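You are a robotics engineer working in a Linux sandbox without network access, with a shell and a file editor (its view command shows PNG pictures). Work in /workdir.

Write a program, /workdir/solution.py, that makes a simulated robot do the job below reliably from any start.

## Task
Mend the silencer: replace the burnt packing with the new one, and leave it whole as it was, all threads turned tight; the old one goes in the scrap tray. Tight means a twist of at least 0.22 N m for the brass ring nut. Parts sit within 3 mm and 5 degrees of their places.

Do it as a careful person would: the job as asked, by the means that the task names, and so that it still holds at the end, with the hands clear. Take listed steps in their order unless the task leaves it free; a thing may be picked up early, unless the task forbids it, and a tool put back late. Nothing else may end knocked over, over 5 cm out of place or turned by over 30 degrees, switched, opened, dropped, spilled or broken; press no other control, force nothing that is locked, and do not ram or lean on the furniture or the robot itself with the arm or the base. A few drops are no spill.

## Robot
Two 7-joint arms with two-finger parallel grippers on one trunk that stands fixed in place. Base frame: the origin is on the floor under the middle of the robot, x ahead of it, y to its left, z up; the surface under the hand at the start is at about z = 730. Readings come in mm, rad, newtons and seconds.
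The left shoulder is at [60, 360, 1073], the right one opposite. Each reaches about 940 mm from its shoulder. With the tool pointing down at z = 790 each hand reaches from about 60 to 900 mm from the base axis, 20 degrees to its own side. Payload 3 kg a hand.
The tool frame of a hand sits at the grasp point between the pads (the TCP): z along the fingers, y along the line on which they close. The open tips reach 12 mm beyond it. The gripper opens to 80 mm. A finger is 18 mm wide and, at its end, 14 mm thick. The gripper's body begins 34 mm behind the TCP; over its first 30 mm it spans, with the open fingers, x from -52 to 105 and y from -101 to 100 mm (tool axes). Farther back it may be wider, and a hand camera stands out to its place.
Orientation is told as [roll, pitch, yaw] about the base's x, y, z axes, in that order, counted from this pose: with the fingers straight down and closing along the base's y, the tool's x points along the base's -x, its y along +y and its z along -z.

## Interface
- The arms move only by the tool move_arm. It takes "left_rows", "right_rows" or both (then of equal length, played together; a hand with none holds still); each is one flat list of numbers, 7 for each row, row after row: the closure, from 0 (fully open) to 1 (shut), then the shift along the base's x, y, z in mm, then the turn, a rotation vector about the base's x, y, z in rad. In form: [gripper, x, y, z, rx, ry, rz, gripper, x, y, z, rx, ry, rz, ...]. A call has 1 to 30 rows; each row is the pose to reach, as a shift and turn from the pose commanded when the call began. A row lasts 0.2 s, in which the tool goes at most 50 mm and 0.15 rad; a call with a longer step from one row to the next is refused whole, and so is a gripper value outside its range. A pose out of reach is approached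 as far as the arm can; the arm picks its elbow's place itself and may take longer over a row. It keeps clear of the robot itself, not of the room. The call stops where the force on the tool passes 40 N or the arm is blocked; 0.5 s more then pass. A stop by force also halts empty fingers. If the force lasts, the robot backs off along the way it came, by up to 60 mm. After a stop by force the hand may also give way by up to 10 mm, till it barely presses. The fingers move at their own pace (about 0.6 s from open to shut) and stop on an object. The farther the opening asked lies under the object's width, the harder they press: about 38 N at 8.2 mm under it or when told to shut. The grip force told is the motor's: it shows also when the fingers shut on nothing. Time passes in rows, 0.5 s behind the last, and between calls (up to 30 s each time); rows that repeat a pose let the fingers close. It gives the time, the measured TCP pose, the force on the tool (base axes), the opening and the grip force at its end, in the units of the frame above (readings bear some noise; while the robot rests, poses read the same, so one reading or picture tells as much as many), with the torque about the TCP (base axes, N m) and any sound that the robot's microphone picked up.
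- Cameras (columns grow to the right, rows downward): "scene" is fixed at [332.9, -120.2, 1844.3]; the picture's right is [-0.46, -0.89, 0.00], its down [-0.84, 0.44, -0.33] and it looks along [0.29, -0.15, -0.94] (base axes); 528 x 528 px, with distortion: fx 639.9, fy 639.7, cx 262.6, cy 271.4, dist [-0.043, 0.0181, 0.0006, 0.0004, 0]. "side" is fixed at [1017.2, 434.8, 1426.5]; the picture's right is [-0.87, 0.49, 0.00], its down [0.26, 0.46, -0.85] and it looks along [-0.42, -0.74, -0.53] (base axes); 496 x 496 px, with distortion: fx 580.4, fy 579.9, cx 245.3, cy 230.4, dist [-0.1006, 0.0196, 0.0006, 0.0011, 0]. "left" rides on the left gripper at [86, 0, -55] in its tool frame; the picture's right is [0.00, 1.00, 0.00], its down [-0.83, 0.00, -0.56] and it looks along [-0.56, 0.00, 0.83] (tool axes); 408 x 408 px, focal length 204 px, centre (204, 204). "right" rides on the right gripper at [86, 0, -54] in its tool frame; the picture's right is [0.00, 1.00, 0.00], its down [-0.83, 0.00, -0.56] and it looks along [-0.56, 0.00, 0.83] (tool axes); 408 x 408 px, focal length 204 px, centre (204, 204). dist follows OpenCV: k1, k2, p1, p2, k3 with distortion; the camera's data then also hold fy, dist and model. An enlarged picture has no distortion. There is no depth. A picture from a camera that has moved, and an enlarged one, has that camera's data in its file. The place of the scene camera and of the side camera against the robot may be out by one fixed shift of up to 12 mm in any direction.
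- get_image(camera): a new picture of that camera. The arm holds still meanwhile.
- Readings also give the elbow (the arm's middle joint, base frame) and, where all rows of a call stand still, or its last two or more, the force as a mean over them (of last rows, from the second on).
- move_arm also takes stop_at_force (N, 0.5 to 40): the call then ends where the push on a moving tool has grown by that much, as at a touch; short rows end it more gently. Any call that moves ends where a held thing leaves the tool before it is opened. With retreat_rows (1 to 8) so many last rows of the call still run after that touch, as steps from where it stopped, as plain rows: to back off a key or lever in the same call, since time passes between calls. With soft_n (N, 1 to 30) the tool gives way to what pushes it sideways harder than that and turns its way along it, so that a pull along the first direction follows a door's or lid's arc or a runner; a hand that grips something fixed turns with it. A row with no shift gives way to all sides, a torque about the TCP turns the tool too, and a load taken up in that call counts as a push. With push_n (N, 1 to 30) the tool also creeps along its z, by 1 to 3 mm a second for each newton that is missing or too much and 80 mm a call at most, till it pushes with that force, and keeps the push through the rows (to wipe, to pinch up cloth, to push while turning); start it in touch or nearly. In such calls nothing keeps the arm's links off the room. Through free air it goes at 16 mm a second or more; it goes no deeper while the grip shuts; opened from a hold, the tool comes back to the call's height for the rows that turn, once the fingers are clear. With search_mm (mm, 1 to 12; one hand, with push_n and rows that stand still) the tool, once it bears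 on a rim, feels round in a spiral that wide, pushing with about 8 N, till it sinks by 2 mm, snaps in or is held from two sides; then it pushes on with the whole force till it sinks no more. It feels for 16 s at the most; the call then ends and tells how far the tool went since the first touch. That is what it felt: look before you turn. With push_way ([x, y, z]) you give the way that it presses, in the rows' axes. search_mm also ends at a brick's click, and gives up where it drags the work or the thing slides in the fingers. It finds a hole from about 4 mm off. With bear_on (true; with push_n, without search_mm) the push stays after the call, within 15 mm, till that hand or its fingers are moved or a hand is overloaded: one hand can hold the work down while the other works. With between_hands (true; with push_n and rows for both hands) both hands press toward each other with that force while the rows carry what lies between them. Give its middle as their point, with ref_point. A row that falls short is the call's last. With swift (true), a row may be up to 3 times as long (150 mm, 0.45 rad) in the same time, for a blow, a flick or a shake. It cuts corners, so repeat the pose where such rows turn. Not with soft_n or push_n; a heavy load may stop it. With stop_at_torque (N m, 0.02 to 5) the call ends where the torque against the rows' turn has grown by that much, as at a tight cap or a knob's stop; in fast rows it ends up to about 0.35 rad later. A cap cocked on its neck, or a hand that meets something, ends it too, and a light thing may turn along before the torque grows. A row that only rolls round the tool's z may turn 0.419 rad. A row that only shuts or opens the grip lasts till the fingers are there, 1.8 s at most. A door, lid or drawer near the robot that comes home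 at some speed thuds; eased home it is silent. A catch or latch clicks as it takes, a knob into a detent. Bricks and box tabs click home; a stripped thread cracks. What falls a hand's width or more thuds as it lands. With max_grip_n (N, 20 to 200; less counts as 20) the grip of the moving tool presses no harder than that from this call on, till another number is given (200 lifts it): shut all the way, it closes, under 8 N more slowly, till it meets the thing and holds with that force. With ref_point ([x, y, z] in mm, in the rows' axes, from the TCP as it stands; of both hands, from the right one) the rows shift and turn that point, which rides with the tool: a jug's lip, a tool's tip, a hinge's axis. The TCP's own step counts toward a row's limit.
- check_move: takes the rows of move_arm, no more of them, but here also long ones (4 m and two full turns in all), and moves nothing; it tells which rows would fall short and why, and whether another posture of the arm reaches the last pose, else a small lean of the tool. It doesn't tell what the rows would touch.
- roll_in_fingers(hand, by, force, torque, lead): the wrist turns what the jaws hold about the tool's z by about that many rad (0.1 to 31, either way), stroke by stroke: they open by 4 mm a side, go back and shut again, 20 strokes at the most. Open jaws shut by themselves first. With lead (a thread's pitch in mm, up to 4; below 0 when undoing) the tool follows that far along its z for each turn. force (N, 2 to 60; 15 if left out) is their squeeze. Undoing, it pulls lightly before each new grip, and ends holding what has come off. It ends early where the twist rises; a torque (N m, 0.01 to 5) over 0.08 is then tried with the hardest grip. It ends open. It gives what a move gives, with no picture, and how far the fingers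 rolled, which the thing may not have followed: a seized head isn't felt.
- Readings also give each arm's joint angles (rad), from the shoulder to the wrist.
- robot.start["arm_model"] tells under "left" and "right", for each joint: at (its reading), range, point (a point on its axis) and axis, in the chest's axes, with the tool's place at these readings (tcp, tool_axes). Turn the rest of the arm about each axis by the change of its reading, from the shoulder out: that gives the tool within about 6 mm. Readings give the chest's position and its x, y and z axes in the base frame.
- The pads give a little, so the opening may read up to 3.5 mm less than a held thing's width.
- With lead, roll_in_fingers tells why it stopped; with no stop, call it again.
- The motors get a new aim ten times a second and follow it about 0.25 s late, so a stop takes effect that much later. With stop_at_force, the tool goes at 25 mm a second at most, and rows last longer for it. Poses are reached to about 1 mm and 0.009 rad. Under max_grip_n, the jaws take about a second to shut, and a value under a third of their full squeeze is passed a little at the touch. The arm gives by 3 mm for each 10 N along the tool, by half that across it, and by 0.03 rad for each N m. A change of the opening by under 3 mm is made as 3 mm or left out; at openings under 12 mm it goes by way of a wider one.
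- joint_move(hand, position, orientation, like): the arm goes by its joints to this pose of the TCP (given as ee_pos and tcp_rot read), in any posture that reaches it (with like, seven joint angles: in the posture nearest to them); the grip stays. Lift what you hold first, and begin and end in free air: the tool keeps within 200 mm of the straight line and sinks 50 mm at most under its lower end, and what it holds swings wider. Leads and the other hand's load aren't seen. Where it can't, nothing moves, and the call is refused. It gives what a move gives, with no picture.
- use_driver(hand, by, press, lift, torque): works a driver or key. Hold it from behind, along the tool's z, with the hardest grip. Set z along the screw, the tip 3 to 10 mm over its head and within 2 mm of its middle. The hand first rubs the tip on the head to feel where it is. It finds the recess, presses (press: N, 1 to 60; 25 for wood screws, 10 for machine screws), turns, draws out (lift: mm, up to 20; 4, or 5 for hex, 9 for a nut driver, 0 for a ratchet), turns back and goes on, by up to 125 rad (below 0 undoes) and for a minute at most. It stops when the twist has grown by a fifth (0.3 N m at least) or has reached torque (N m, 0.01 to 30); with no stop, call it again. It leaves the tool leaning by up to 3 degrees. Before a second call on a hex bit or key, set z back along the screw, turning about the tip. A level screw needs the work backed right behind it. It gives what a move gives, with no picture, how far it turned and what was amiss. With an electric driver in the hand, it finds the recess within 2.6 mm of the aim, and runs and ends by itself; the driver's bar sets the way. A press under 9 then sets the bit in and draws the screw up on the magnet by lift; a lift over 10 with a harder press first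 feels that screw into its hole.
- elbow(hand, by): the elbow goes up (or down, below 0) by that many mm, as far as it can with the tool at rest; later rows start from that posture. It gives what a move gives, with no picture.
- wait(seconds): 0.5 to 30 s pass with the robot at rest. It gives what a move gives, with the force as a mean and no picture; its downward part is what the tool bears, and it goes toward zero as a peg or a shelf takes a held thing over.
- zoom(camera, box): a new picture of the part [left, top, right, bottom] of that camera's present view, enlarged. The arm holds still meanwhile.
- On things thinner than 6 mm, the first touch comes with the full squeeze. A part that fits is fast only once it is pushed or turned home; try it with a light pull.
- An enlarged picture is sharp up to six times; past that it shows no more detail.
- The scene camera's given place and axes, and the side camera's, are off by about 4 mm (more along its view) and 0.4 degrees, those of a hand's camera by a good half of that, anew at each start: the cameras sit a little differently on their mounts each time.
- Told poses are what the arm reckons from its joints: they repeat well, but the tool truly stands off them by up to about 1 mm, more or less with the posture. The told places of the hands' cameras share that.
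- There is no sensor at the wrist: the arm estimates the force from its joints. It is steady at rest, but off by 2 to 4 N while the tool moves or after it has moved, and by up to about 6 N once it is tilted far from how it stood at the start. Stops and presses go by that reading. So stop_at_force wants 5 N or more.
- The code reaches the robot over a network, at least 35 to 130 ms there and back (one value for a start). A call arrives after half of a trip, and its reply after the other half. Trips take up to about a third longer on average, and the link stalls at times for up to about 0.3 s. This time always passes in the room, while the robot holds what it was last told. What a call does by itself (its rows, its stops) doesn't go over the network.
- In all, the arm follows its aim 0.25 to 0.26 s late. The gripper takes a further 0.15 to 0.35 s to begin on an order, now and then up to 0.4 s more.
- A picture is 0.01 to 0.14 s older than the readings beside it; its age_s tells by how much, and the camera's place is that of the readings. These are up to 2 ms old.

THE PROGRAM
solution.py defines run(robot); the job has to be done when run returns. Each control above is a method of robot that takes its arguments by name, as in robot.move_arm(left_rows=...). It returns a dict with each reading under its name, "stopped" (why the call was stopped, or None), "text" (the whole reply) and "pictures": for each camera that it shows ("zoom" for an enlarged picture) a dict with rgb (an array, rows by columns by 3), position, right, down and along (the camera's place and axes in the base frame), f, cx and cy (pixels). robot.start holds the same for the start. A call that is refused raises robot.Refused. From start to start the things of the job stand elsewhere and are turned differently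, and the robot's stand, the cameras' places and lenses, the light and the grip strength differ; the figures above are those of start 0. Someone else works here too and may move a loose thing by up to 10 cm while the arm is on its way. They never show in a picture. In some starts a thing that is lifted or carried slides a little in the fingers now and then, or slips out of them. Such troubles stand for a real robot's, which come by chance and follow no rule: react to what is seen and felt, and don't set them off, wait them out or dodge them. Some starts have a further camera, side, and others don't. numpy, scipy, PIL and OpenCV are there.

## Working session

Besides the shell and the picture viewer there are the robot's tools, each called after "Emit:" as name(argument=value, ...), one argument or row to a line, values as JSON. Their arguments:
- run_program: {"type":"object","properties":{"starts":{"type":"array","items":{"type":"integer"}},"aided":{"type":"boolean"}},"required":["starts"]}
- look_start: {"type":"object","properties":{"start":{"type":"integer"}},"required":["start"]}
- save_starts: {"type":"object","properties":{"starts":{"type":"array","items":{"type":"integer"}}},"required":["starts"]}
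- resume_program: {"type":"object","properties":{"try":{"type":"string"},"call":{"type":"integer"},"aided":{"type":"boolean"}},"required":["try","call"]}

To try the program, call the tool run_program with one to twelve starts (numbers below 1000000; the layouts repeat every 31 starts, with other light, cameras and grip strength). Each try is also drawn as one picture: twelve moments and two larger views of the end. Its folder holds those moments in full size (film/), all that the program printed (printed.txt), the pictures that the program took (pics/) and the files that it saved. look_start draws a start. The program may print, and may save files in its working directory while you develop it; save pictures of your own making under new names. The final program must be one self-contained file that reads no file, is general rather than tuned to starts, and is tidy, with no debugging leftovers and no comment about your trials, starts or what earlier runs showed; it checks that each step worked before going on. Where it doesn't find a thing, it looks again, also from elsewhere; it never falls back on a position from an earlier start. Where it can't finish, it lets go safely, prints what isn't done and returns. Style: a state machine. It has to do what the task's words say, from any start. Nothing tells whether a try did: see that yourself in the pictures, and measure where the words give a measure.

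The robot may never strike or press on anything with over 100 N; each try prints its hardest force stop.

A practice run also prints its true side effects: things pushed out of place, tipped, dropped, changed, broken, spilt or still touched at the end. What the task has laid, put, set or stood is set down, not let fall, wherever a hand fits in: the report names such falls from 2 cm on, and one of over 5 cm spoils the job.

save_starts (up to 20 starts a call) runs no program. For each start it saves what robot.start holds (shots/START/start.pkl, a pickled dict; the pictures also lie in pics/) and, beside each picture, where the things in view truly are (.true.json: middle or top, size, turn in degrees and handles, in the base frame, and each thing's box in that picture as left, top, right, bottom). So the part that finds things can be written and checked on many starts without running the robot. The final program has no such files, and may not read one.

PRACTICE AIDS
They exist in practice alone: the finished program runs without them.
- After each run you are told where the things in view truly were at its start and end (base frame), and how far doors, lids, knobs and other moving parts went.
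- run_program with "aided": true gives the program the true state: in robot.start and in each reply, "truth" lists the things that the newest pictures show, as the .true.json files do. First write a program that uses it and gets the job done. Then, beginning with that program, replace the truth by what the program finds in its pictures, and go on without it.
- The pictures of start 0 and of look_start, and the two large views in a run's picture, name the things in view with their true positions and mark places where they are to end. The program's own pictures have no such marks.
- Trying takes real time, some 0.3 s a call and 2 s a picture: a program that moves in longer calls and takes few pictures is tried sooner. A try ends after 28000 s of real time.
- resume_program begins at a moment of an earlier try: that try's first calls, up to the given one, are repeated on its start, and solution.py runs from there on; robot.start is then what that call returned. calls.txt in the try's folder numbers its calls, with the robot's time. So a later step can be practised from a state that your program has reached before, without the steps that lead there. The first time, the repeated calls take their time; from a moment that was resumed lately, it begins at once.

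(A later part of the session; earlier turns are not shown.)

```bash
cd /workdir; cat dev/src/60_job.py
```

```text
# ---------------------------------------------------------------------------------------------
# The job
# ---------------------------------------------------------------------------------------------

TIGHT = 0.38  # N m; 0.22 is the least that will do
NUT_GRIP = 194.0  # the TCP's height at which the finger tips just clear the cap
MOST_SETBACKS = 40
MOST_TRIES = 20  # at moving any one part


class Job:
    """A state machine: each state is a method that does one step and returns the next state.

    survey -> calibrate -> map_bench -> decide, and from there until all is done
      search                                            a part's place isn't known
      reach -> grasp -> lift -> carry -> align -> set_down -> release     a part has to move
      unscrew -> lift -> ...                            the nut has to come off
      tighten, inspect -> finish
    A Setback in any state leads to recover, and too many of them to give_up.
    """

    def __init__(self, robot):
        self.robot = robot
        self.arms = [Arm(robot, "left"), Arm(robot, "right")]
        self.room_cameras = [Camera(robot, name) for name in ("scene", "side")
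                             if name in robot.start["pictures"]]
        self.bench = Bench()
        self.arm = self.scout = None
        self.views = []
        self.part = self.goal = None  # what is being moved, and to the tube, tray or bench
        self.posture = None  # in which the hand takes the part, or sets it down
        self.held = None  # the part's pose in the tool frame
        self.cramped = None  # a part for which room is being made
        self.last_seen = {}
        self.tries = collections.Counter()
        self.setbacks = 0
        self.tight = False

    def run(self):
        state = self.survey
        while state is not None:
            try:
                state = state()
            except (Setback, self.robot.Refused) as trouble:
                print(f"{state.__name__}: {trouble}")
                self.setbacks += 1
                if state == self.give_up:
                    break
                state = self.recover if self.setbacks < MOST_SETBACKS else self.give_up

    # Getting to know the bench

    def survey(self):
        """Find the silencer, and choose the arm on its side."""
        for arm in sorted(self.arms, key=lambda a: a.tcp[1] / a.shoulder[1]):  # the inner hand first
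            arm.glide(arm.resting_place, FINGERS_DOWN)
        self.views = [camera.look() for camera in self.room_cameras]
        for view in itertools.chain(list(self.views), *(arm.glances() for arm in self.arms)):
            for foot in self.bench.likely_feet(view):
                self.arm, other = self.arms if foot[1] > 0 else self.arms[::-1]
                other.glide(other.resting_place, FINGERS_DOWN)
                if self.confirm_silencer(foot):
                    return self.calibrate
        print("The silencer wasn't found.")
        return self.give_up

    def silencer_in(self, views, foot):
        """The sights for fitting the whole silencer."""
        self.bench.set_foot(foot)
        return [(view, part, SEAT[part], self.bench.posts(part))
                for view in views for part in (NUT, CAP)]

    def confirm_silencer(self, guess):
        bearing = self.arm.bearing(guess)
        reach = min(flat_distance(guess, self.arm.shoulder) - 120, 620)
        self.arm.glide(at_height(self.arm.shoulder, guess[2] + OVERVIEW) + reach * heading(bearing),
                       tool_at(bearing))
        view = self.arm.camera.look()
        near = self.arm.camera.look_at(CAP, Pose(guess + SEAT[NUT] * UP), 35)
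        nuts = self.bench.places(2, guess, 45) + SEAT[NUT] * UP
        for nut in likely_poses(near, NUT, nuts, np.tile(UP, (len(nuts), 1))):
            foot = nut.centre - SEAT[NUT] * UP
            found = fit(self.silencer_in([near], foot), Pose(foot), spread(4.0))
            if found.support > SURE_SUPPORT:
                self.bench.set_foot(found.pose.centre)
                self.views.append(view)
                return True
        self.bench.level = BENCH_LEVEL
        return False

    def calibrate(self):
        """Measure the tube's place and the hand camera's mount: its height by a touch, the rest
        from views all round it."""
        arm, foot = self.arm, self.bench.foot
        bearing = arm.bearing(foot)
        views = []
        for spin, height, back in ((1.9, 75, 0), (-1.9, 45, 0), (-0.7, 110, 50), (0, 40, 0)):
            tcp = foot + (TUBE_TOP + height) * UP - back * heading(bearing)
            arm.glide(tcp, tool_at(bearing + spin))
            views.append(arm.camera.look_at(CAP, Pose(foot + (SEAT[CAP] + 8) * UP), 14))
        mount_doubt = (2, 2, 2, 0.005, 0.005, 0.005)
        found = fit(self.silencer_in(views, foot), Pose(foot), spread(3.0, mount=mount_doubt))

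        top = found.pose.centre + (TUBE_TOP + FINGER_TIP) * UP
        arm.set_jaws(0)
        arm.settle(top + 14 * UP, tool_at(bearing))
        touched = arm.slide(top[2] - 15, 6.0, SLOW / 2)
        foot = at_height(top, arm.tcp[2] - TUBE_TOP - FINGER_TIP)
        arm.rise(40)
        arm.set_jaws(FULL_OPENING)

        found = fit(self.silencer_in(views, foot), Pose(foot), spread((2, 2, 0), mount=mount_doubt), found.mount)
        if not touched or found.support < GOOD_SUPPORT:
            raise Setback("the silencer isn't quite where it seemed to be")
        self.bench.set_foot(found.pose.centre)
        arm.camera.mount = found.mount
        self.views[-1].set_mount(found.mount)
        return self.map_bench

    def map_bench(self):
        """Correct the room's cameras by the silencer's place, chart the bench, find the tray."""
        bench = self.bench
        for camera, view in zip(self.room_cameras, self.views):
            for foot in bench.likely_feet(view):
                if flat_distance(foot, bench.foot) < 30:
                    camera.mount = camera.mount + np.append(bench.foot - foot, np.zeros(3))
                    view.set_mount(camera.mount)
                    break
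        bench.chart(self.views)
        scout = Scout(self.arm, bench, self.room_cameras)
        if not any(bench.find_tray(view) for view in itertools.chain(self.views, scout.tour(bench.foot))):
            print("The scrap tray wasn't found.")
            return self.give_up
        bench.chart([])
        self.scout = scout
        return self.decide

    # Choosing what to do

    def decide(self):
        bench, stack = self.bench, self.bench.stack
        self.posture = None
        lost = [part for part in (OLD, *MENDED) if part not in bench.poses]
        strays = [part for part in MENDED if bench.over_tray(part)]
        if lost:
            self.part = lost[0]
            return self.search
        if self.cramped is not None:
            part, self.cramped = self.cramped, None
            return self.fetch(part, BENCH)
        if stack != MENDED[:len(stack)]:
            return self.fetch(stack[-1], TRAY if stack[-1] is OLD else BENCH)
        if stack and not bench.seated(stack[-1]):
            return self.fetch(stack[-1], TUBE)
        if strays:
            return self.fetch(strays[0], BENCH)
        if not bench.in_tray(OLD):
            return self.fetch(OLD, TRAY)
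        if stack != MENDED:
            return self.fetch(MENDED[len(stack)], TUBE)
        return self.inspect if self.tight else self.tighten

    def fetch(self, part, goal):
        """The state in which moving a part to a goal begins."""
        self.part, self.goal = part, goal
        self.tries[part] += 1
        if self.tries[part] > MOST_TRIES:
            return self.give_up
        if part is NUT and part in self.bench.stack and self.bench.poses[part].axis[2] > 0.99:
            return self.unscrew
        return self.reach

    def search(self):
        pose = self.scout.find(self.part, self.last_seen.get(self.part))
        if pose is None:
            print(f"The {self.part.name} wasn't found.")
            return self.give_up
        self.bench.note(self.part, pose)
        self.bench.chart([self.arm.camera.look()])
        return self.decide

    def plan(self, pose, grips, source=None):
        """The posture for taking the part, which has this pose, or for setting it down if it is
        held, such that it gets to its goal or else a step nearer; None if there is none."""
        goals = [self.goal, BENCH, LYING]
        if self.part in ONE_WAY and pose.axis[2] < -0.5:
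            # It is turned over by way of its side; the hand has more room for that on the tube.
            goals[1:1] = [LYING] + [OVERTURNED] * (self.goal == TUBE and not self.bench.on_tube(pose))
        for goal in dict.fromkeys(goals):
            places = self.bench.goal_poses(self.part, goal, self.arm.shoulder)
            if not places:
                continue
            target = Postures(self.arm, self.bench, self.part, grips, places, PLANNED_DROP if source else MOST_DROP)
            for posture in (ways_to_take(grips, source, target) if source else target.rehearsed(0))[:8]:
                if self.arm.reaches(posture.tcp, posture.tool, posture.rise):
                    self.goal = goal
                    return posture
        return None

    # Moving a part

    def reach(self):
        """Bring the open hand over the part, and look whether it is still as it was."""
        arm, bench, part = self.arm, self.bench, self.part
        pose = bench.poses[part]
        grips = grips_on(part)
        for snug in (False, True):
            self.posture = self.plan(pose, grips, Postures(arm, bench, part, grips, [(pose, 0)], snug=snug))
            if self.posture is not None:
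                break
        else:
            return self.make_room
        tcp, top = self.posture.tcp, pose.centre[2] + half_height(part, pose.axis)
        arm.set_jaws(opening_for(part, snug))
        self.scout.travel(at_height(tcp, max(tcp[2], top) + 45), self.posture.tool)
        self.last_seen[part] = pose.centre
        if not (part in bench.stack and bench.seated(part)):
            found = self.scout.measure(part, pose)
            bench.note(part, found and found.pose)
            if found is None or pose.differs(found.pose, 4.0, 0.06):
                return self.decide
        self.posture.tcp = tcp + bench.poses[part].centre - pose.centre
        return self.grasp

    def make_room(self):
        """Draw a part that the fingers can't get round into the open, or else move its neighbour."""
        arm, bench, part = self.arm, self.bench, self.part
        drag = None if part in bench.stack else drag_for(arm, bench, part)
        if drag is None:
            gaps = {other: flat_distance(pose.centre, bench.poses[part].centre)
                    for other, pose in bench.poses.items() if other is not part and other not in bench.stack}
            if not gaps or min(gaps.values()) > 150:
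                print(f"The hand can't get at the {part.name}.")
                return self.give_up
            self.cramped = part
            return self.fetch(min(gaps, key=gaps.get), BENCH)
        tcp, tool, shift = drag
        arm.set_jaws(0)
        self.scout.travel(tcp + 20 * UP, tool)
        self.last_seen[part] = bench.poses[part].centre + shift
        bench.note(part, None)
        if arm.slide(tcp[2] - 8, 6.0, SLOW / 2):
            arm.rub(shift)
        arm.rise(50)
        arm.set_jaws(FULL_OPENING)
        return self.decide

    def grasp(self):
        arm, part = self.arm, self.part
        arm.settle(at_height(self.posture.tcp, arm.tcp[2]), self.posture.tool)
        if not arm.lower(max(self.posture.tcp[2], self.posture.floor)):
            raise Setback(f"the hand met something on its way down to the {part.name}")
        arm.set_jaws(0)
        if not arm.holds(part):
            raise Setback(f"the fingers didn't close on the {part.name}")
        self.take(self.bench.poses[part])
        self.held = Pose(self.held.centre * (1, 0, 1), unit(self.held.axis * (1, 0, 1)))
        return self.lift

    def take(self, pose):
        """Note that the part, which is at this pose, is now in the hand."""
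        self.held = pose.moved(self.arm.tool.T, -self.arm.tool.T @ self.arm.tcp)
        self.bench.note(self.part, None)

    def held_pose(self):
        return self.held.moved(self.arm.tool, self.arm.tcp)

    def check_hold(self):
        if not self.arm.holds(self.part):
            raise Setback(f"the {self.part.name} slipped out of the fingers")

    def look_at_held(self):
        """Measure how the part sits in the fingers."""
        arm = self.arm
        self.check_hold()
        for doubt in (1.0, 2.5):
            found = self.scout.measure(self.part, self.held_pose(), (3 * doubt, 0.7, 3 * doubt),
                                       (0.01, 0.05 * doubt, 0.01), arm.tool, resting=False)
            if found is not None:
                return self.take(found.pose)
        arm.wait(0.5)
        raise Setback(f"the {self.part.name} doesn't show in the fingers")

    def laden_points(self):
        return np.vstack([hand_points(self.arm.opening), part_points(self.part, self.held)])

    def carrying_heights(self):
        return np.maximum(self.bench.heights(12), self.bench.level + TRAY_RIM)

    def above(self, tcp, tool):
        """The TCP over this one at which hand and part are clear of all below."""
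        lift = lift_needed(self.carrying_heights(), tcp[None], tool[None], self.laden_points())[0]
        return tcp + max(lift + CLEARANCE, 0) * UP

    def lift(self):
        """Draw the part straight up, off the tube or the bench."""
        arm = self.arm
        stuck = arm.slide(self.above(*arm.aim)[2], 25.0, 2 * SLOW)
        self.check_hold()
        if stuck:
            raise Setback(f"the {self.part.name} is stuck")
        self.look_at_held()
        return self.carry

    def carry(self):
        arm = self.arm
        self.posture = self.plan(self.held_pose(), grip_as_held(self.held))
        if self.posture is None:
            raise Setback(f"there is no way to set the {self.part.name} down as it is held")
        tcp, tool = self.posture.tcp, self.posture.tool
        arm.move(route(arm, self.carrying_heights(), self.above(tcp, tool), tool,
                       self.laden_points(), CLEARANCE), STEADY)
        return self.align

    def align(self):
        """Bring the part itself, however it has slid in the fingers, right over its place."""
        arm, bench, planned, target = self.arm, self.bench, self.held, self.posture.pose
        self.look_at_held()
        if self.held.differs(planned, 2.0, 0.04):
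            return self.lift
        if self.goal == TRAY:
            centre, bottom = self.held_pose().centre, -self.part.length / 2
            post = *centre[:2], self.part.radius + 2, centre[2] + bottom, centre[2] - bottom
            bench.find_tray(arm.camera.look(), [post] + bench.posts(None))
            if bench.tray.depth_of(target.centre) < self.part.radius + 12:
                return self.carry
        pose = self.held_pose()
        tool = turn_between(pose.axis, target.axis) @ arm.tool
        arm.settle(at_height(target.centre, pose.centre[2]) - tool @ self.held.centre, tool)
        return self.set_down

    def set_down(self):
        """Lower the part until it rests, or until the hand nears the tube's end."""
        arm, floor = self.arm, self.posture.floor
        home = arm.tcp[2] + self.posture.pose.centre[2] - self.held_pose().centre[2]
        for force in (7.0, 10.0, 14.0):
            arm.slide(max(home - 3, floor), force)
            self.check_hold()
            if arm.tcp[2] < max(home, floor) + 3.5:
                return self.release
            if self.goal in (TUBE, OVERTURNED) and force > 7:
                arm.feel_down()
        raise Setback(f"the {self.part.name} doesn't go down to its place")

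    def release(self):
        """Let go, draw the hand up, and look how the part has come to rest."""
        arm, part, target = self.arm, self.part, self.posture.pose
        arm.set_jaws(opening_for(part))
        self.held = None
        self.last_seen[part] = target.centre
        self.tight = False
        arm.rise(50)
        found = self.scout.measure(part, target)
        if found and part is NUT and self.goal in (TUBE, OVERTURNED) and found.pose.lean < 0.07:
            # Upside down, the nut doesn't stop at the start of the thread.
            above = found.pose.centre[2] - self.bench.seat(NUT).centre[2]
            found.pose.axis = UP if above > THREAD_LENGTH / 2 else -UP
        self.bench.note(part, found and found.pose)
        return self.straighten

    def straighten(self):
        """A slanted or turned hand swings the elbow aside, and it doesn't come back up by itself."""
        arm = self.arm
        if arm.elbow_aside() > 25 or abs(arm.joints[6]) > 1:
            self.scout.hover(arm.tcp, OVERVIEW - 80)
            arm.raise_elbow()
        return self.decide

    # The nut

    def turn_nut(self, way, height, squeeze, **options):
        """Set the open fingers about the nut and give it two turns, on (1) or off (-1)."""
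        arm = self.arm
        tcp = self.bench.foot + height * UP
        tool = arm.wound_up(tcp, way)
        if flat_distance(arm.tcp, tcp) > 3 or arm.tcp[2] > tcp[2] + 12:
            self.scout.travel(tcp + 35 * UP, tool)
            arm.set_jaws(opening_for(NUT))
            if not arm.lower(tcp[2] + 3):
                raise Setback("the hand met something on its way down to the nut")
        else:
            arm.glide(tcp + 4 * UP, tool)
        arm.settle(tcp, tool)
        return arm.twist(way * 4 * math.pi, squeeze, **options)

    def unscrew(self):
        arm = self.arm
        self.tight = False
        for higher, squeeze in ((0, 30), (2.5, 30), (5, 30), (0, 45), (2.5, 60), (5, 60)):
            self.turn_nut(-1, NUT_GRIP + higher, squeeze)
            if arm.holds(NUT):
                self.take(Pose(arm.tcp - (NUT_GRIP - SEAT[NUT]) * UP))
                return self.lift
        raise Setback("the nut doesn't come off")

    def tighten(self):
        """Run the nut down until the twist has twice in a row risen to TIGHT."""
        stops = 0
        for _ in range(6):
            stopped = self.turn_nut(1, NUT_GRIP + 3.5, 30, torque=TIGHT)
            stops = stops + 1 if "rose to the torque" in stopped else 0
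            if stops == 2:
                break
        self.arm.set_jaws(FULL_OPENING)
        self.arm.rise(45)
        seat = self.bench.seat(NUT)
        found = self.scout.measure(NUT, seat)
        self.bench.note(NUT, found and found.pose)
        self.tight = stops == 2 and found is not None and not seat.differs(found.pose, 2.5, 0.08)
        return self.decide if self.tight or found is None else self.fetch(NUT, BENCH)

    # The end

    def inspect(self):
        """Look once more that the burnt packing is in the tray."""
        bench = self.bench
        pose = bench.poses[OLD]
        self.scout.hover(pose.centre, OVERVIEW - 100)
        found = self.scout.measure(OLD, pose)
        bench.note(OLD, found and found.pose)
        bench.find_tray(self.arm.camera.look(), bench.posts(None))
        return self.finish if bench.in_tray(OLD) else self.decide

    def finish(self):
        self.scout.travel(self.arm.resting_place, FINGERS_DOWN)
        print("The silencer is mended, its nut is tight, and the burnt packing is in the tray.")

    def recover(self):
        """After a setback: go on with the part if it is still held, else draw back and think anew."""
        arm = self.arm
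        if self.scout is None:
            if arm is not None:
                arm.move([(at_height(arm.tcp, max(arm.tcp[2], BENCH_LEVEL + OVERVIEW)), arm.tool)], STEADY)
                arm.set_jaws(FULL_OPENING)
            return self.survey
        arm.wait(1.5)
        if self.held is not None and not arm.holds(self.part):
            self.last_seen[self.part] = self.held_pose().centre
            self.held = None
        elif self.posture is not None:
            self.bench.snags.append((self.posture.tcp, self.posture.tool))
        if self.held is not None:
            self.tries[self.part] += 1
            if self.tries[self.part] % 4 == 0:
                self.goal = BENCH
            return self.lift if self.tries[self.part] <= MOST_TRIES else self.give_up
        if arm.closure > 0.99 and arm.opening > 10:
            arm.set_jaws(min(arm.opening + 10, FULL_OPENING))
        arm.rise(50)
        arm.set_jaws(FULL_OPENING)
        return self.straighten

    def give_up(self):
        """Say what isn't done, set down what is held, and draw the hand back."""
        arm, bench = self.arm, self.bench
        mended = self.scout is not None and bench.stack == MENDED
        for done, step in ((NEW in bench.stack, "the new packing isn't in the silencer"),
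                           (mended, "the silencer isn't put together with the new packing"),
                           (self.tight, "the ring nut hasn't been turned tight"),
                           (self.scout and bench.in_tray(OLD), "the burnt packing isn't in the tray")):
            if not done:
                print(f"Not done: {step}.")
        if self.scout is None:
            return None
        if self.held is not None and arm.holds(self.part):
            arm.slide(bench.level, 10.0, 2 * SLOW)
        arm.set_jaws(FULL_OPENING)
        arm.rise(50)
        self.scout.travel(arm.resting_place, FINGERS_DOWN)
        return None


def run(robot):
    Job(robot).run()
```

```bash
cd /workdir; cat dev/src/50_grips.py dev/src/55_scout.py
```

```text
# ---------------------------------------------------------------------------------------------
# Choosing grips and ways
# ---------------------------------------------------------------------------------------------

GRIP_FORCE = 40.0
# How far a part may have left to go down when it is let go: as planned, and once it is held.
PLANNED_DROP, MOST_DROP = 11.0, 17.0


def slab(corners, ys, spacing=4.0):
    """Points of the tool frame: a line through corners (x, z), repeated at each y."""
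    corners = np.array(corners, float)
    line = np.vstack([np.linspace(a, b, math.ceil(np.linalg.norm(b - a) / spacing) + 1)
                      for a, b in zip(corners, corners[1:])])
    return np.array([(x, y, z) for x, z in line for y in ys])


HAND = np.vstack([
    slab([(-32, -100), (-32, -62), (-22, -34), (22, -34), (32, -62), (32, -100)], np.linspace(-104, 104, 15)),
    slab([(-52, -85), (-52, -40), (-24, -40)], (-20, 0, 20)),
    slab([(30, -92), (66, -72), (88, -45), (106, -62), (106, -88)], (-16, 0, 16)),
    slab([(-65, -270), (-65, -100), (65, -100), (65, -270)], np.linspace(-90, 90, 7), 25)])
FOREARM = slab([(200, 55), (0, 55), (-40, 40), (-55, 0), (200, 0), (-55, 0), (-40, -40), (0, -55), (200, -55)],
               np.linspace(-125, 125, 9), 30)


def opening_for(part, snug=False):
    return min(FULL_OPENING, 2 * part.radius + (9 if snug else 22))


def hand_points(opening, shut_to=None):
    """Points on the hand, with the fingers anywhere between two openings."""
    inner = (opening if shut_to is None else shut_to + 3) / 2
    ys = np.linspace(inner, opening / 2 + 15, 3)
    return np.vstack([HAND, slab([(-9.5, -34), (-9.5, 12), (9.5, 12), (9.5, -34)], np.append(ys, -ys), 6),
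                      slab([(-12, -34), (-12, -12), (12, -12), (12, -34)],
                           (opening / 2 + 30, -opening / 2 - 30), 8)])


def part_points(part, pose):
    disc = np.vstack([r * heading(np.arange(16) * math.pi / 8) for r in (part.radius, part.radius / 2, 0)])
    points = np.vstack([disc + h * UP for h in np.linspace(-0.5, 0.5, 5) * part.length])
    return points @ turn_between(UP, pose.axis).T + pose.centre


def lift_needed(heights, tcps, tools, points):
    """How far each tool pose has to rise for its points to be above the heights."""
    points = np.vstack([points.T, np.ones(len(points))]).astype(np.float32)
    frames = np.dstack([tools, tcps - (*CORNER, 0)]) / np.array([[CELL], [CELL], [1]])
    lifts = np.zeros(len(tcps))
    for i in range(0, len(tcps), 100):
        row, column, z = frames[i:i + 100].astype(np.float32).transpose(1, 0, 2).copy() @ points
        below = cv2.remap(heights, column, row, cv2.INTER_NEAREST, borderMode=cv2.BORDER_REPLICATE)
        lifts[i:i + 100] = np.max(below - z, 1)
    return lifts


def route(arm, heights, tcp, tool, points, clearance):
    """A way to a pose, or to a point over it, that keeps the points and the forearm above the
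    heights and climbs no higher than it must."""
    tcps, tools, wrists, forearms = arm.sweep(tcp, tool)
    z = tcps[:, 2] + np.maximum(lift_needed(heights, tcps, tools, points) + clearance,
                                lift_needed(heights, wrists, forearms, FOREARM))
    z[[0, -1]] = np.maximum(z[[0, -1]], tcps[[0, -1], 2])
    stride = flat_distance(tcps[0], tcps[1]) + 100 * np.linalg.norm(rotvec_of(tools[1] @ tools[0].T))
    index = np.arange(len(z))
    z = np.max(z - 3 * stride * np.maximum(np.abs(index[:, None] - index) - 1, 0), 1)
    z = np.minimum(np.maximum.accumulate(z), np.maximum.accumulate(z[::-1])[::-1])
    return [(at_height(p, height), axes) for p, height, axes in zip(tcps, z, tools)]


@dataclass
class Grips:
    """Poses of the tool in a part's own frame, and how much less than ideal each is."""
    tcps: np.ndarray
    tools: np.ndarray
    costs: np.ndarray


def grips_on(part):
    """Grips across a part's wall, from either end, at many slants and depths."""
    slants = (0, 0.2, 0.35, 0.5, 0.7, 0.95, 1.2, math.pi / 2)
    depths = (*range(-7, 11), 12, 14, 16, 18, 22, 30, 45)
    grips = []
    for end, slant in itertools.product((1, -1), sorted({*slants, *np.negative(slants)})):
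        tool = tool_at(0, slant + math.pi * (end < 0))
        hand = HAND @ tool.T
        hand = hand[np.hypot(hand[:, 0], hand[:, 1]) < part.radius + 2.5]
        pad = min(FINGER_TIP / max(math.cos(slant), 0.01), 9 / max(abs(math.sin(slant)), 0.01))
        low, high = sorted(end * np.array(part.wall))
        for depth in depths:
            height = part.length / 2 - depth
            touching = min(high, height + pad) - max(low, height - pad)
            if touching >= 4 and np.all(end * hand[:, 2] > depth + 2):
                room_to_slide = high - (height - pad)
                cost = 2 * max(20 - room_to_slide, 0) + 0.1 * abs(depth - 12) + 12 * abs(slant)
                short = 4.0 * (abs(slant) > 1.5)  # a level hand's body has to clear the part below too
                grips.append((end * height * UP - short * tool[:, 2], tool, cost))
    return Grips(*map(np.array, zip(*grips)))


def grip_as_held(held):
    """The one grip that goes with a part's pose in the tool frame."""
    tool = turn_between(held.axis, UP)
    tool = turn(math.atan2(tool[0, 1], tool[1, 1]) * UP) @ tool
    return Grips(np.array([-tool @ held.centre]), tool[None], np.zeros(1))


@dataclass
class Posture:
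    """A way for the hand to stand on a part that has this pose."""
    cost: float
    grip: int
    pose: Pose
    tcp: np.ndarray
    tool: np.ndarray
    floor: float  # the TCP's least height
    rise: float  # from how far above the hand comes down
    above: tuple  # (joints, TCP, tool axes) up there


class Postures:
    """For each grip (rows), the ways in which the hand fits on a part that has one of some poses.

    places: (pose, cost) pairs. With drop, the hand may stop that far above a pose. With snug, the
    fingers open less and may come closer to other things.
    """

    def __init__(self, arm, bench, part, grips, places, drop=0.0, snug=False):
        self.arm, self.poses, rises = arm, [], []
        self.heights = bench.heights(15, part)
        points = hand_points(opening_for(part, snug), 2 * part.radius)
        columns, maps = [], {}
        for pose, cost in places:
            on_tube = bench.on_tube(pose)
            if on_tube not in maps:
                maps[on_tube] = [bench.heights(margin, part, 2.0 if on_tube else None)
                                 for margin in ((2, 6) if snug else (5, 15))]
            first = arm.bearing(pose.centre) if pose.lean < 0.3 else math.atan2(*pose.axis[1::-1])
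            spins = turn_between(UP, pose.axis) @ turn(np.outer(first + np.arange(24) * math.pi / 12, UP))
            tools = spins @ grips.tools[:, None]
            tcps = pose.centre + np.einsum("sij,gj->gsi", spins, grips.tcps)
            costs = cost + 40 * np.abs(tools[..., 2, 1])
            for tcp, tool in bench.snags:
                costs += 40 * ((np.linalg.norm(tcps - tcp, axis=-1) < 30) & (np.sum(tools * tool, (2, 3)) > 2.9))
            costs[(tools[..., 2, 2] > 0.1) | (np.abs(tools[..., 2, 1]) > 0.33)] = np.inf
            open_ = np.isfinite(costs)
            tight, roomy = (lift_needed(heights, tcps[open_], tools[open_], points) + 0.9
                            for heights in maps[on_tube])
            floors = tcps[..., 2].copy()
            floors[open_] += tight
            tight = np.maximum(tight, 0)
            costs[open_] += np.where(tight > drop, np.inf,
                                     tight * (1 if on_tube else 20) + 25 * (roomy > tight + 0.5))
            tcps[open_] += tight[:, None] * UP
            columns.append((tcps, tools, floors, costs))
            off_tube = bench.level + TUBE_TOP + 20 + part.length / 2 - pose.centre[2]
            self.poses += [pose] * len(spins)
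            rises += [max(50.0, off_tube * on_tube)] * len(spins)
        self.rises = np.array(rises)
        self.tcps, self.tools, self.floors, self.costs = (np.concatenate(c, 1) for c in zip(*columns))

    def rehearsed(self, grips, start=None):
        """The Postures that the whole arm can take, the best first. grips: rows to try, for all
        columns or for each."""
        entries = np.broadcast_arrays(grips, np.arange(len(self.poses)))
        grips, columns = (a[np.isfinite(self.costs[tuple(entries)])] for a in entries)
        if not len(grips):
            return []
        tcps, tools, rises = self.tcps[grips, columns], self.tools[grips, columns], self.rises[columns]
        moves = self.arm.rehearse(tcps, tools, rises, start)
        lifts = lift_needed(self.heights, moves.wrists[-1], moves.forearms[-1], FOREARM)
        costs = self.costs[grips, columns] + moves.strain + 0.5 * np.maximum(lifts + 25, 0)
        return [Posture(costs[i], grips[i], self.poses[columns[i]], tcps[i], tools[i],
                        self.floors[grips[i], columns[i]], rises[i],
                        tuple(a[-DESCENT, i] for a in (moves.joints, moves.tcps, moves.tools)))
                for i in np.argsort(costs) if moves.strain[i] < TOO_MUCH and lifts[i] < 0]


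def ways_to_take(grips, source, target):
    """Postures of the source from which the arm can go on to one of the target, the best first."""
    least = grips.costs + target.costs.min(1)
    costs = source.costs + least[:, None]
    kinds = np.unique(grips.tools, axis=0, return_inverse=True)[1].ravel()
    best_depths = [np.where((kinds == kind)[:, None], costs, np.inf).argmin(0) for kind in np.unique(kinds)]
    takes = source.rehearsed(np.unique(best_depths, axis=0))
    found = []
    for take in sorted(takes, key=lambda take: take.cost + least[take.grip])[:80]:
        if take.cost + least[take.grip] >= min((cost for cost, _ in found), default=math.inf):
            break
        found += [(grips.costs[take.grip] + take.cost + put.cost, take)
                  for put in target.rehearsed(take.grip, take.above)[:1]]
    return [take for _, take in sorted(found, key=lambda pair: pair[0])]


def drag_for(arm, bench, part):
    """(TCP, tool axes, shift) for drawing a part into the open under the shut finger tips; None
    if that can't be done."""
    pose = bench.poses[part]
    top = pose.centre + UP / max(math.cos(pose.lean) / (part.length / 2), math.sin(pose.lean) / part.radius)
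    slants = np.repeat([-0.75, -0.5, -0.25, 0, 0.25, 0.5, 0.75], 24)
    tools = np.array([tool_at(spin * math.pi / 12, slant) for spin, slant in enumerate(slants)])
    tips = np.column_stack([9 * np.sign(slants), 0 * slants, np.full(len(slants), FINGER_TIP)])
    tcps = top - np.einsum("nij,nj->ni", tools, tips)
    tight, roomy = bench.heights(0, part), bench.heights(8, part)
    for shift in bench.ways_out(part):
        costs = 30 * np.abs(slants)
        for share in (0, 1):
            moves = arm.rehearse(tcps + share * shift, tools, 50.0)
            costs += moves.strain / 2
            costs += TOO_MUCH * (lift_needed(roomy, moves.wrists[-1], moves.forearms[-1], FOREARM) > 0)
        for share in np.linspace(0, 1, 5):
            way = tcps + share * shift
            costs += 10 * (lift_needed(roomy, way, tools, HAND) > 0)
            costs += TOO_MUCH * (lift_needed(tight, way, tools, hand_points(0)) > 3)
        for best in np.argsort(costs)[:3]:
            if costs[best] < TOO_MUCH / 2 and arm.reaches(tcps[best], tools[best], 50):
                return tcps[best], tools[best], shift
    return None


# ---------------------------------------------------------------------------------------------
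# Finding and measuring the parts
# ---------------------------------------------------------------------------------------------

CLEARANCE = 20.0
OVERVIEW = 350.0  # the hand's height over the bench for a wide look
# The share of an outline that has to lie on edges: for a part that is expected, for one that is
# sought, and for one view of it to be enough.
GOOD_SUPPORT, SURE_SUPPORT, PLAIN_SUPPORT = 0.5, 0.68, 0.8


class Scout:
    """Takes the working hand about the bench and looks, with its camera and the room's."""

    def __init__(self, arm, bench, room_cameras):
        self.arm, self.bench, self.room_cameras = arm, bench, room_cameras

    def travel(self, tcp, tool):
        """Move the empty hand, high enough to pass over a part wherever one may stand, and feel
        the way down at the end."""
        arm = self.arm
        heights = np.maximum(self.bench.heights(CLEARANCE), self.bench.level + SLEEVE.length)
        arm.move(route(arm, heights, tcp, tool, hand_points(arm.opening), CLEARANCE))
        if arm.aim[0][2] > tcp[2] + 1 and not arm.lower(tcp[2], 2 * SLOW):
            raise Setback("the hand met something on its way down")

    def hover(self, place, height, back=0.0, spin=0.0):
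        """Hold the hand over a place, or that far back from it, as nearly as can be done. What
        lies beyond the bench may be a wall."""
        way = unit((place - self.arm.resting_place) * (1, 1, 0))
        asides = np.arange(0, 400, 10)
        tcps = at_height(place, self.bench.level + height) - np.outer(back + asides, way)
        tools = np.tile(tool_at(math.atan2(way[1], way[0]) + spin), (len(tcps), 1, 1))
        lifts = lift_needed(self.bench.heights(CLEARANCE), tcps, tools, hand_points(FULL_OPENING))
        lifts = np.maximum(lifts + CLEARANCE, 0)
        tcps[:, 2] += lifts
        cramp = np.maximum(150 - lookup(self.bench.from_beyond, tcps), 0)
        best = np.argmin(self.arm.rehearse(tcps, tools).strain + 0.6 * (asides + lifts) + 3 * cramp)
        self.travel(tcps[best], tools[best])

    def tour(self, near):
        """Wide views of the bench from one place after another, beginning near a point."""
        self.hover(near, OVERVIEW, 100)
        yield self.arm.camera.look()
        self.travel(self.arm.resting_place, FINGERS_DOWN)
        for camera in self.room_cameras:
            yield camera.look()
        places = self.bench.places(150, self.bench.foot, 500)
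        for place in sorted(places[lookup(self.bench.inland, places) > 60],
                            key=lambda p: flat_distance(p, near)):
            self.hover(place, OVERVIEW - 80, 40)
            yield self.arm.camera.look()

    def measure(self, part, pose, shift=3.0, tilt=0.03, axes=np.eye(3), resting=True):
        """Fit a part that should be about at a pose to an enlarged view; None if it isn't there."""
        view = self.arm.camera.look_at(part, pose, 4 + 2.5 * np.max(shift))
        posts = self.bench.posts(part)
        sights = [(view, part, 0.0, posts)]
        found = fit(sights, pose, spread(shift, tilt, axes))
        if resting and not part.ends_alike:
            turned = fit(sights, Pose(pose.centre, -pose.axis), spread(shift, tilt, axes))
            found = turned if turned.support > found.support + 0.08 else found
        if resting and found.pose.lean < 0.08:
            found = fit(sights, Pose(found.pose.centre, np.sign(found.pose.axis[2]) * UP), spread(1.0))
        elif not resting and found.pose.axis @ pose.axis > math.cos(0.05):
            unturned = fit(sights, Pose(found.pose.centre, pose.axis), spread(1.0))
            found = unturned if unturned.support > found.support - 0.05 else found
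        tint = view.tint_share(part, found.pose.centre[None], found.pose.axis[None], posts)[0]
        return found if found.support > (GOOD_SUPPORT if tint > 0.3 or not resting else 0.7) else None

    def examine(self, part, guess):
        """Go close to where a part seems to be; its pose, or None if it isn't there."""
        height = guess.centre[2] - self.bench.level + half_height(part, guess.axis) + 70
        self.hover(guess.centre, height)
        view = self.arm.camera.look()
        best = Fit(None, SURE_SUPPORT, 0, None)
        for pose in (pose for leaning in (False, True)
                     for pose in self.bench.likely_poses(view, part, guess.centre, leaning)[:3]):
            found = self.measure(part, pose, 4.0, 0.04 if pose.lean < 0.1 else 0.12)
            if found and found.count > 90 and found.support > best.support:
                best = found
            if best.support > PLAIN_SUPPORT:
                break
        if best.pose is None or best.support > PLAIN_SUPPORT and best.pose.lean == 0:
            return best.pose
        for spin in (1.2, -1.2):  # a chance likeness doesn't hold up from other sides
            self.hover(best.pose.centre, height, spin=spin)
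            if self.measure(part, best.pose, 1.5) is None:
                return None
        return best.pose

    def find(self, part, last_seen):
        """The pose of a part that may be anywhere on the bench; None if it isn't found."""
        foot = self.bench.foot
        if last_seen is not None and flat_distance(last_seen, foot) < 60:
            pose = self.examine(part, Pose(foot + TUBE_TOP * UP))
            if pose is not None:
                return pose
        examined = []
        for view in self.tour(foot if last_seen is None else last_seen):
            sights = [(view, part, 0.0, self.bench.posts(part))]
            guesses = [(fit(sights, guess, spread(3.0, 0.05)).support, guess)
                       for guess in self.bench.likely_poses(view, part)]
            for support, guess in sorted(guesses, key=lambda pair: -pair[0])[:4]:
                if support > 0.35 and all(flat_distance(guess.centre, p) > 15 for p in examined):
                    examined.append(guess.centre)
                    pose = self.examine(part, guess)
                    if pose is not None:
                        return pose
        return None
```

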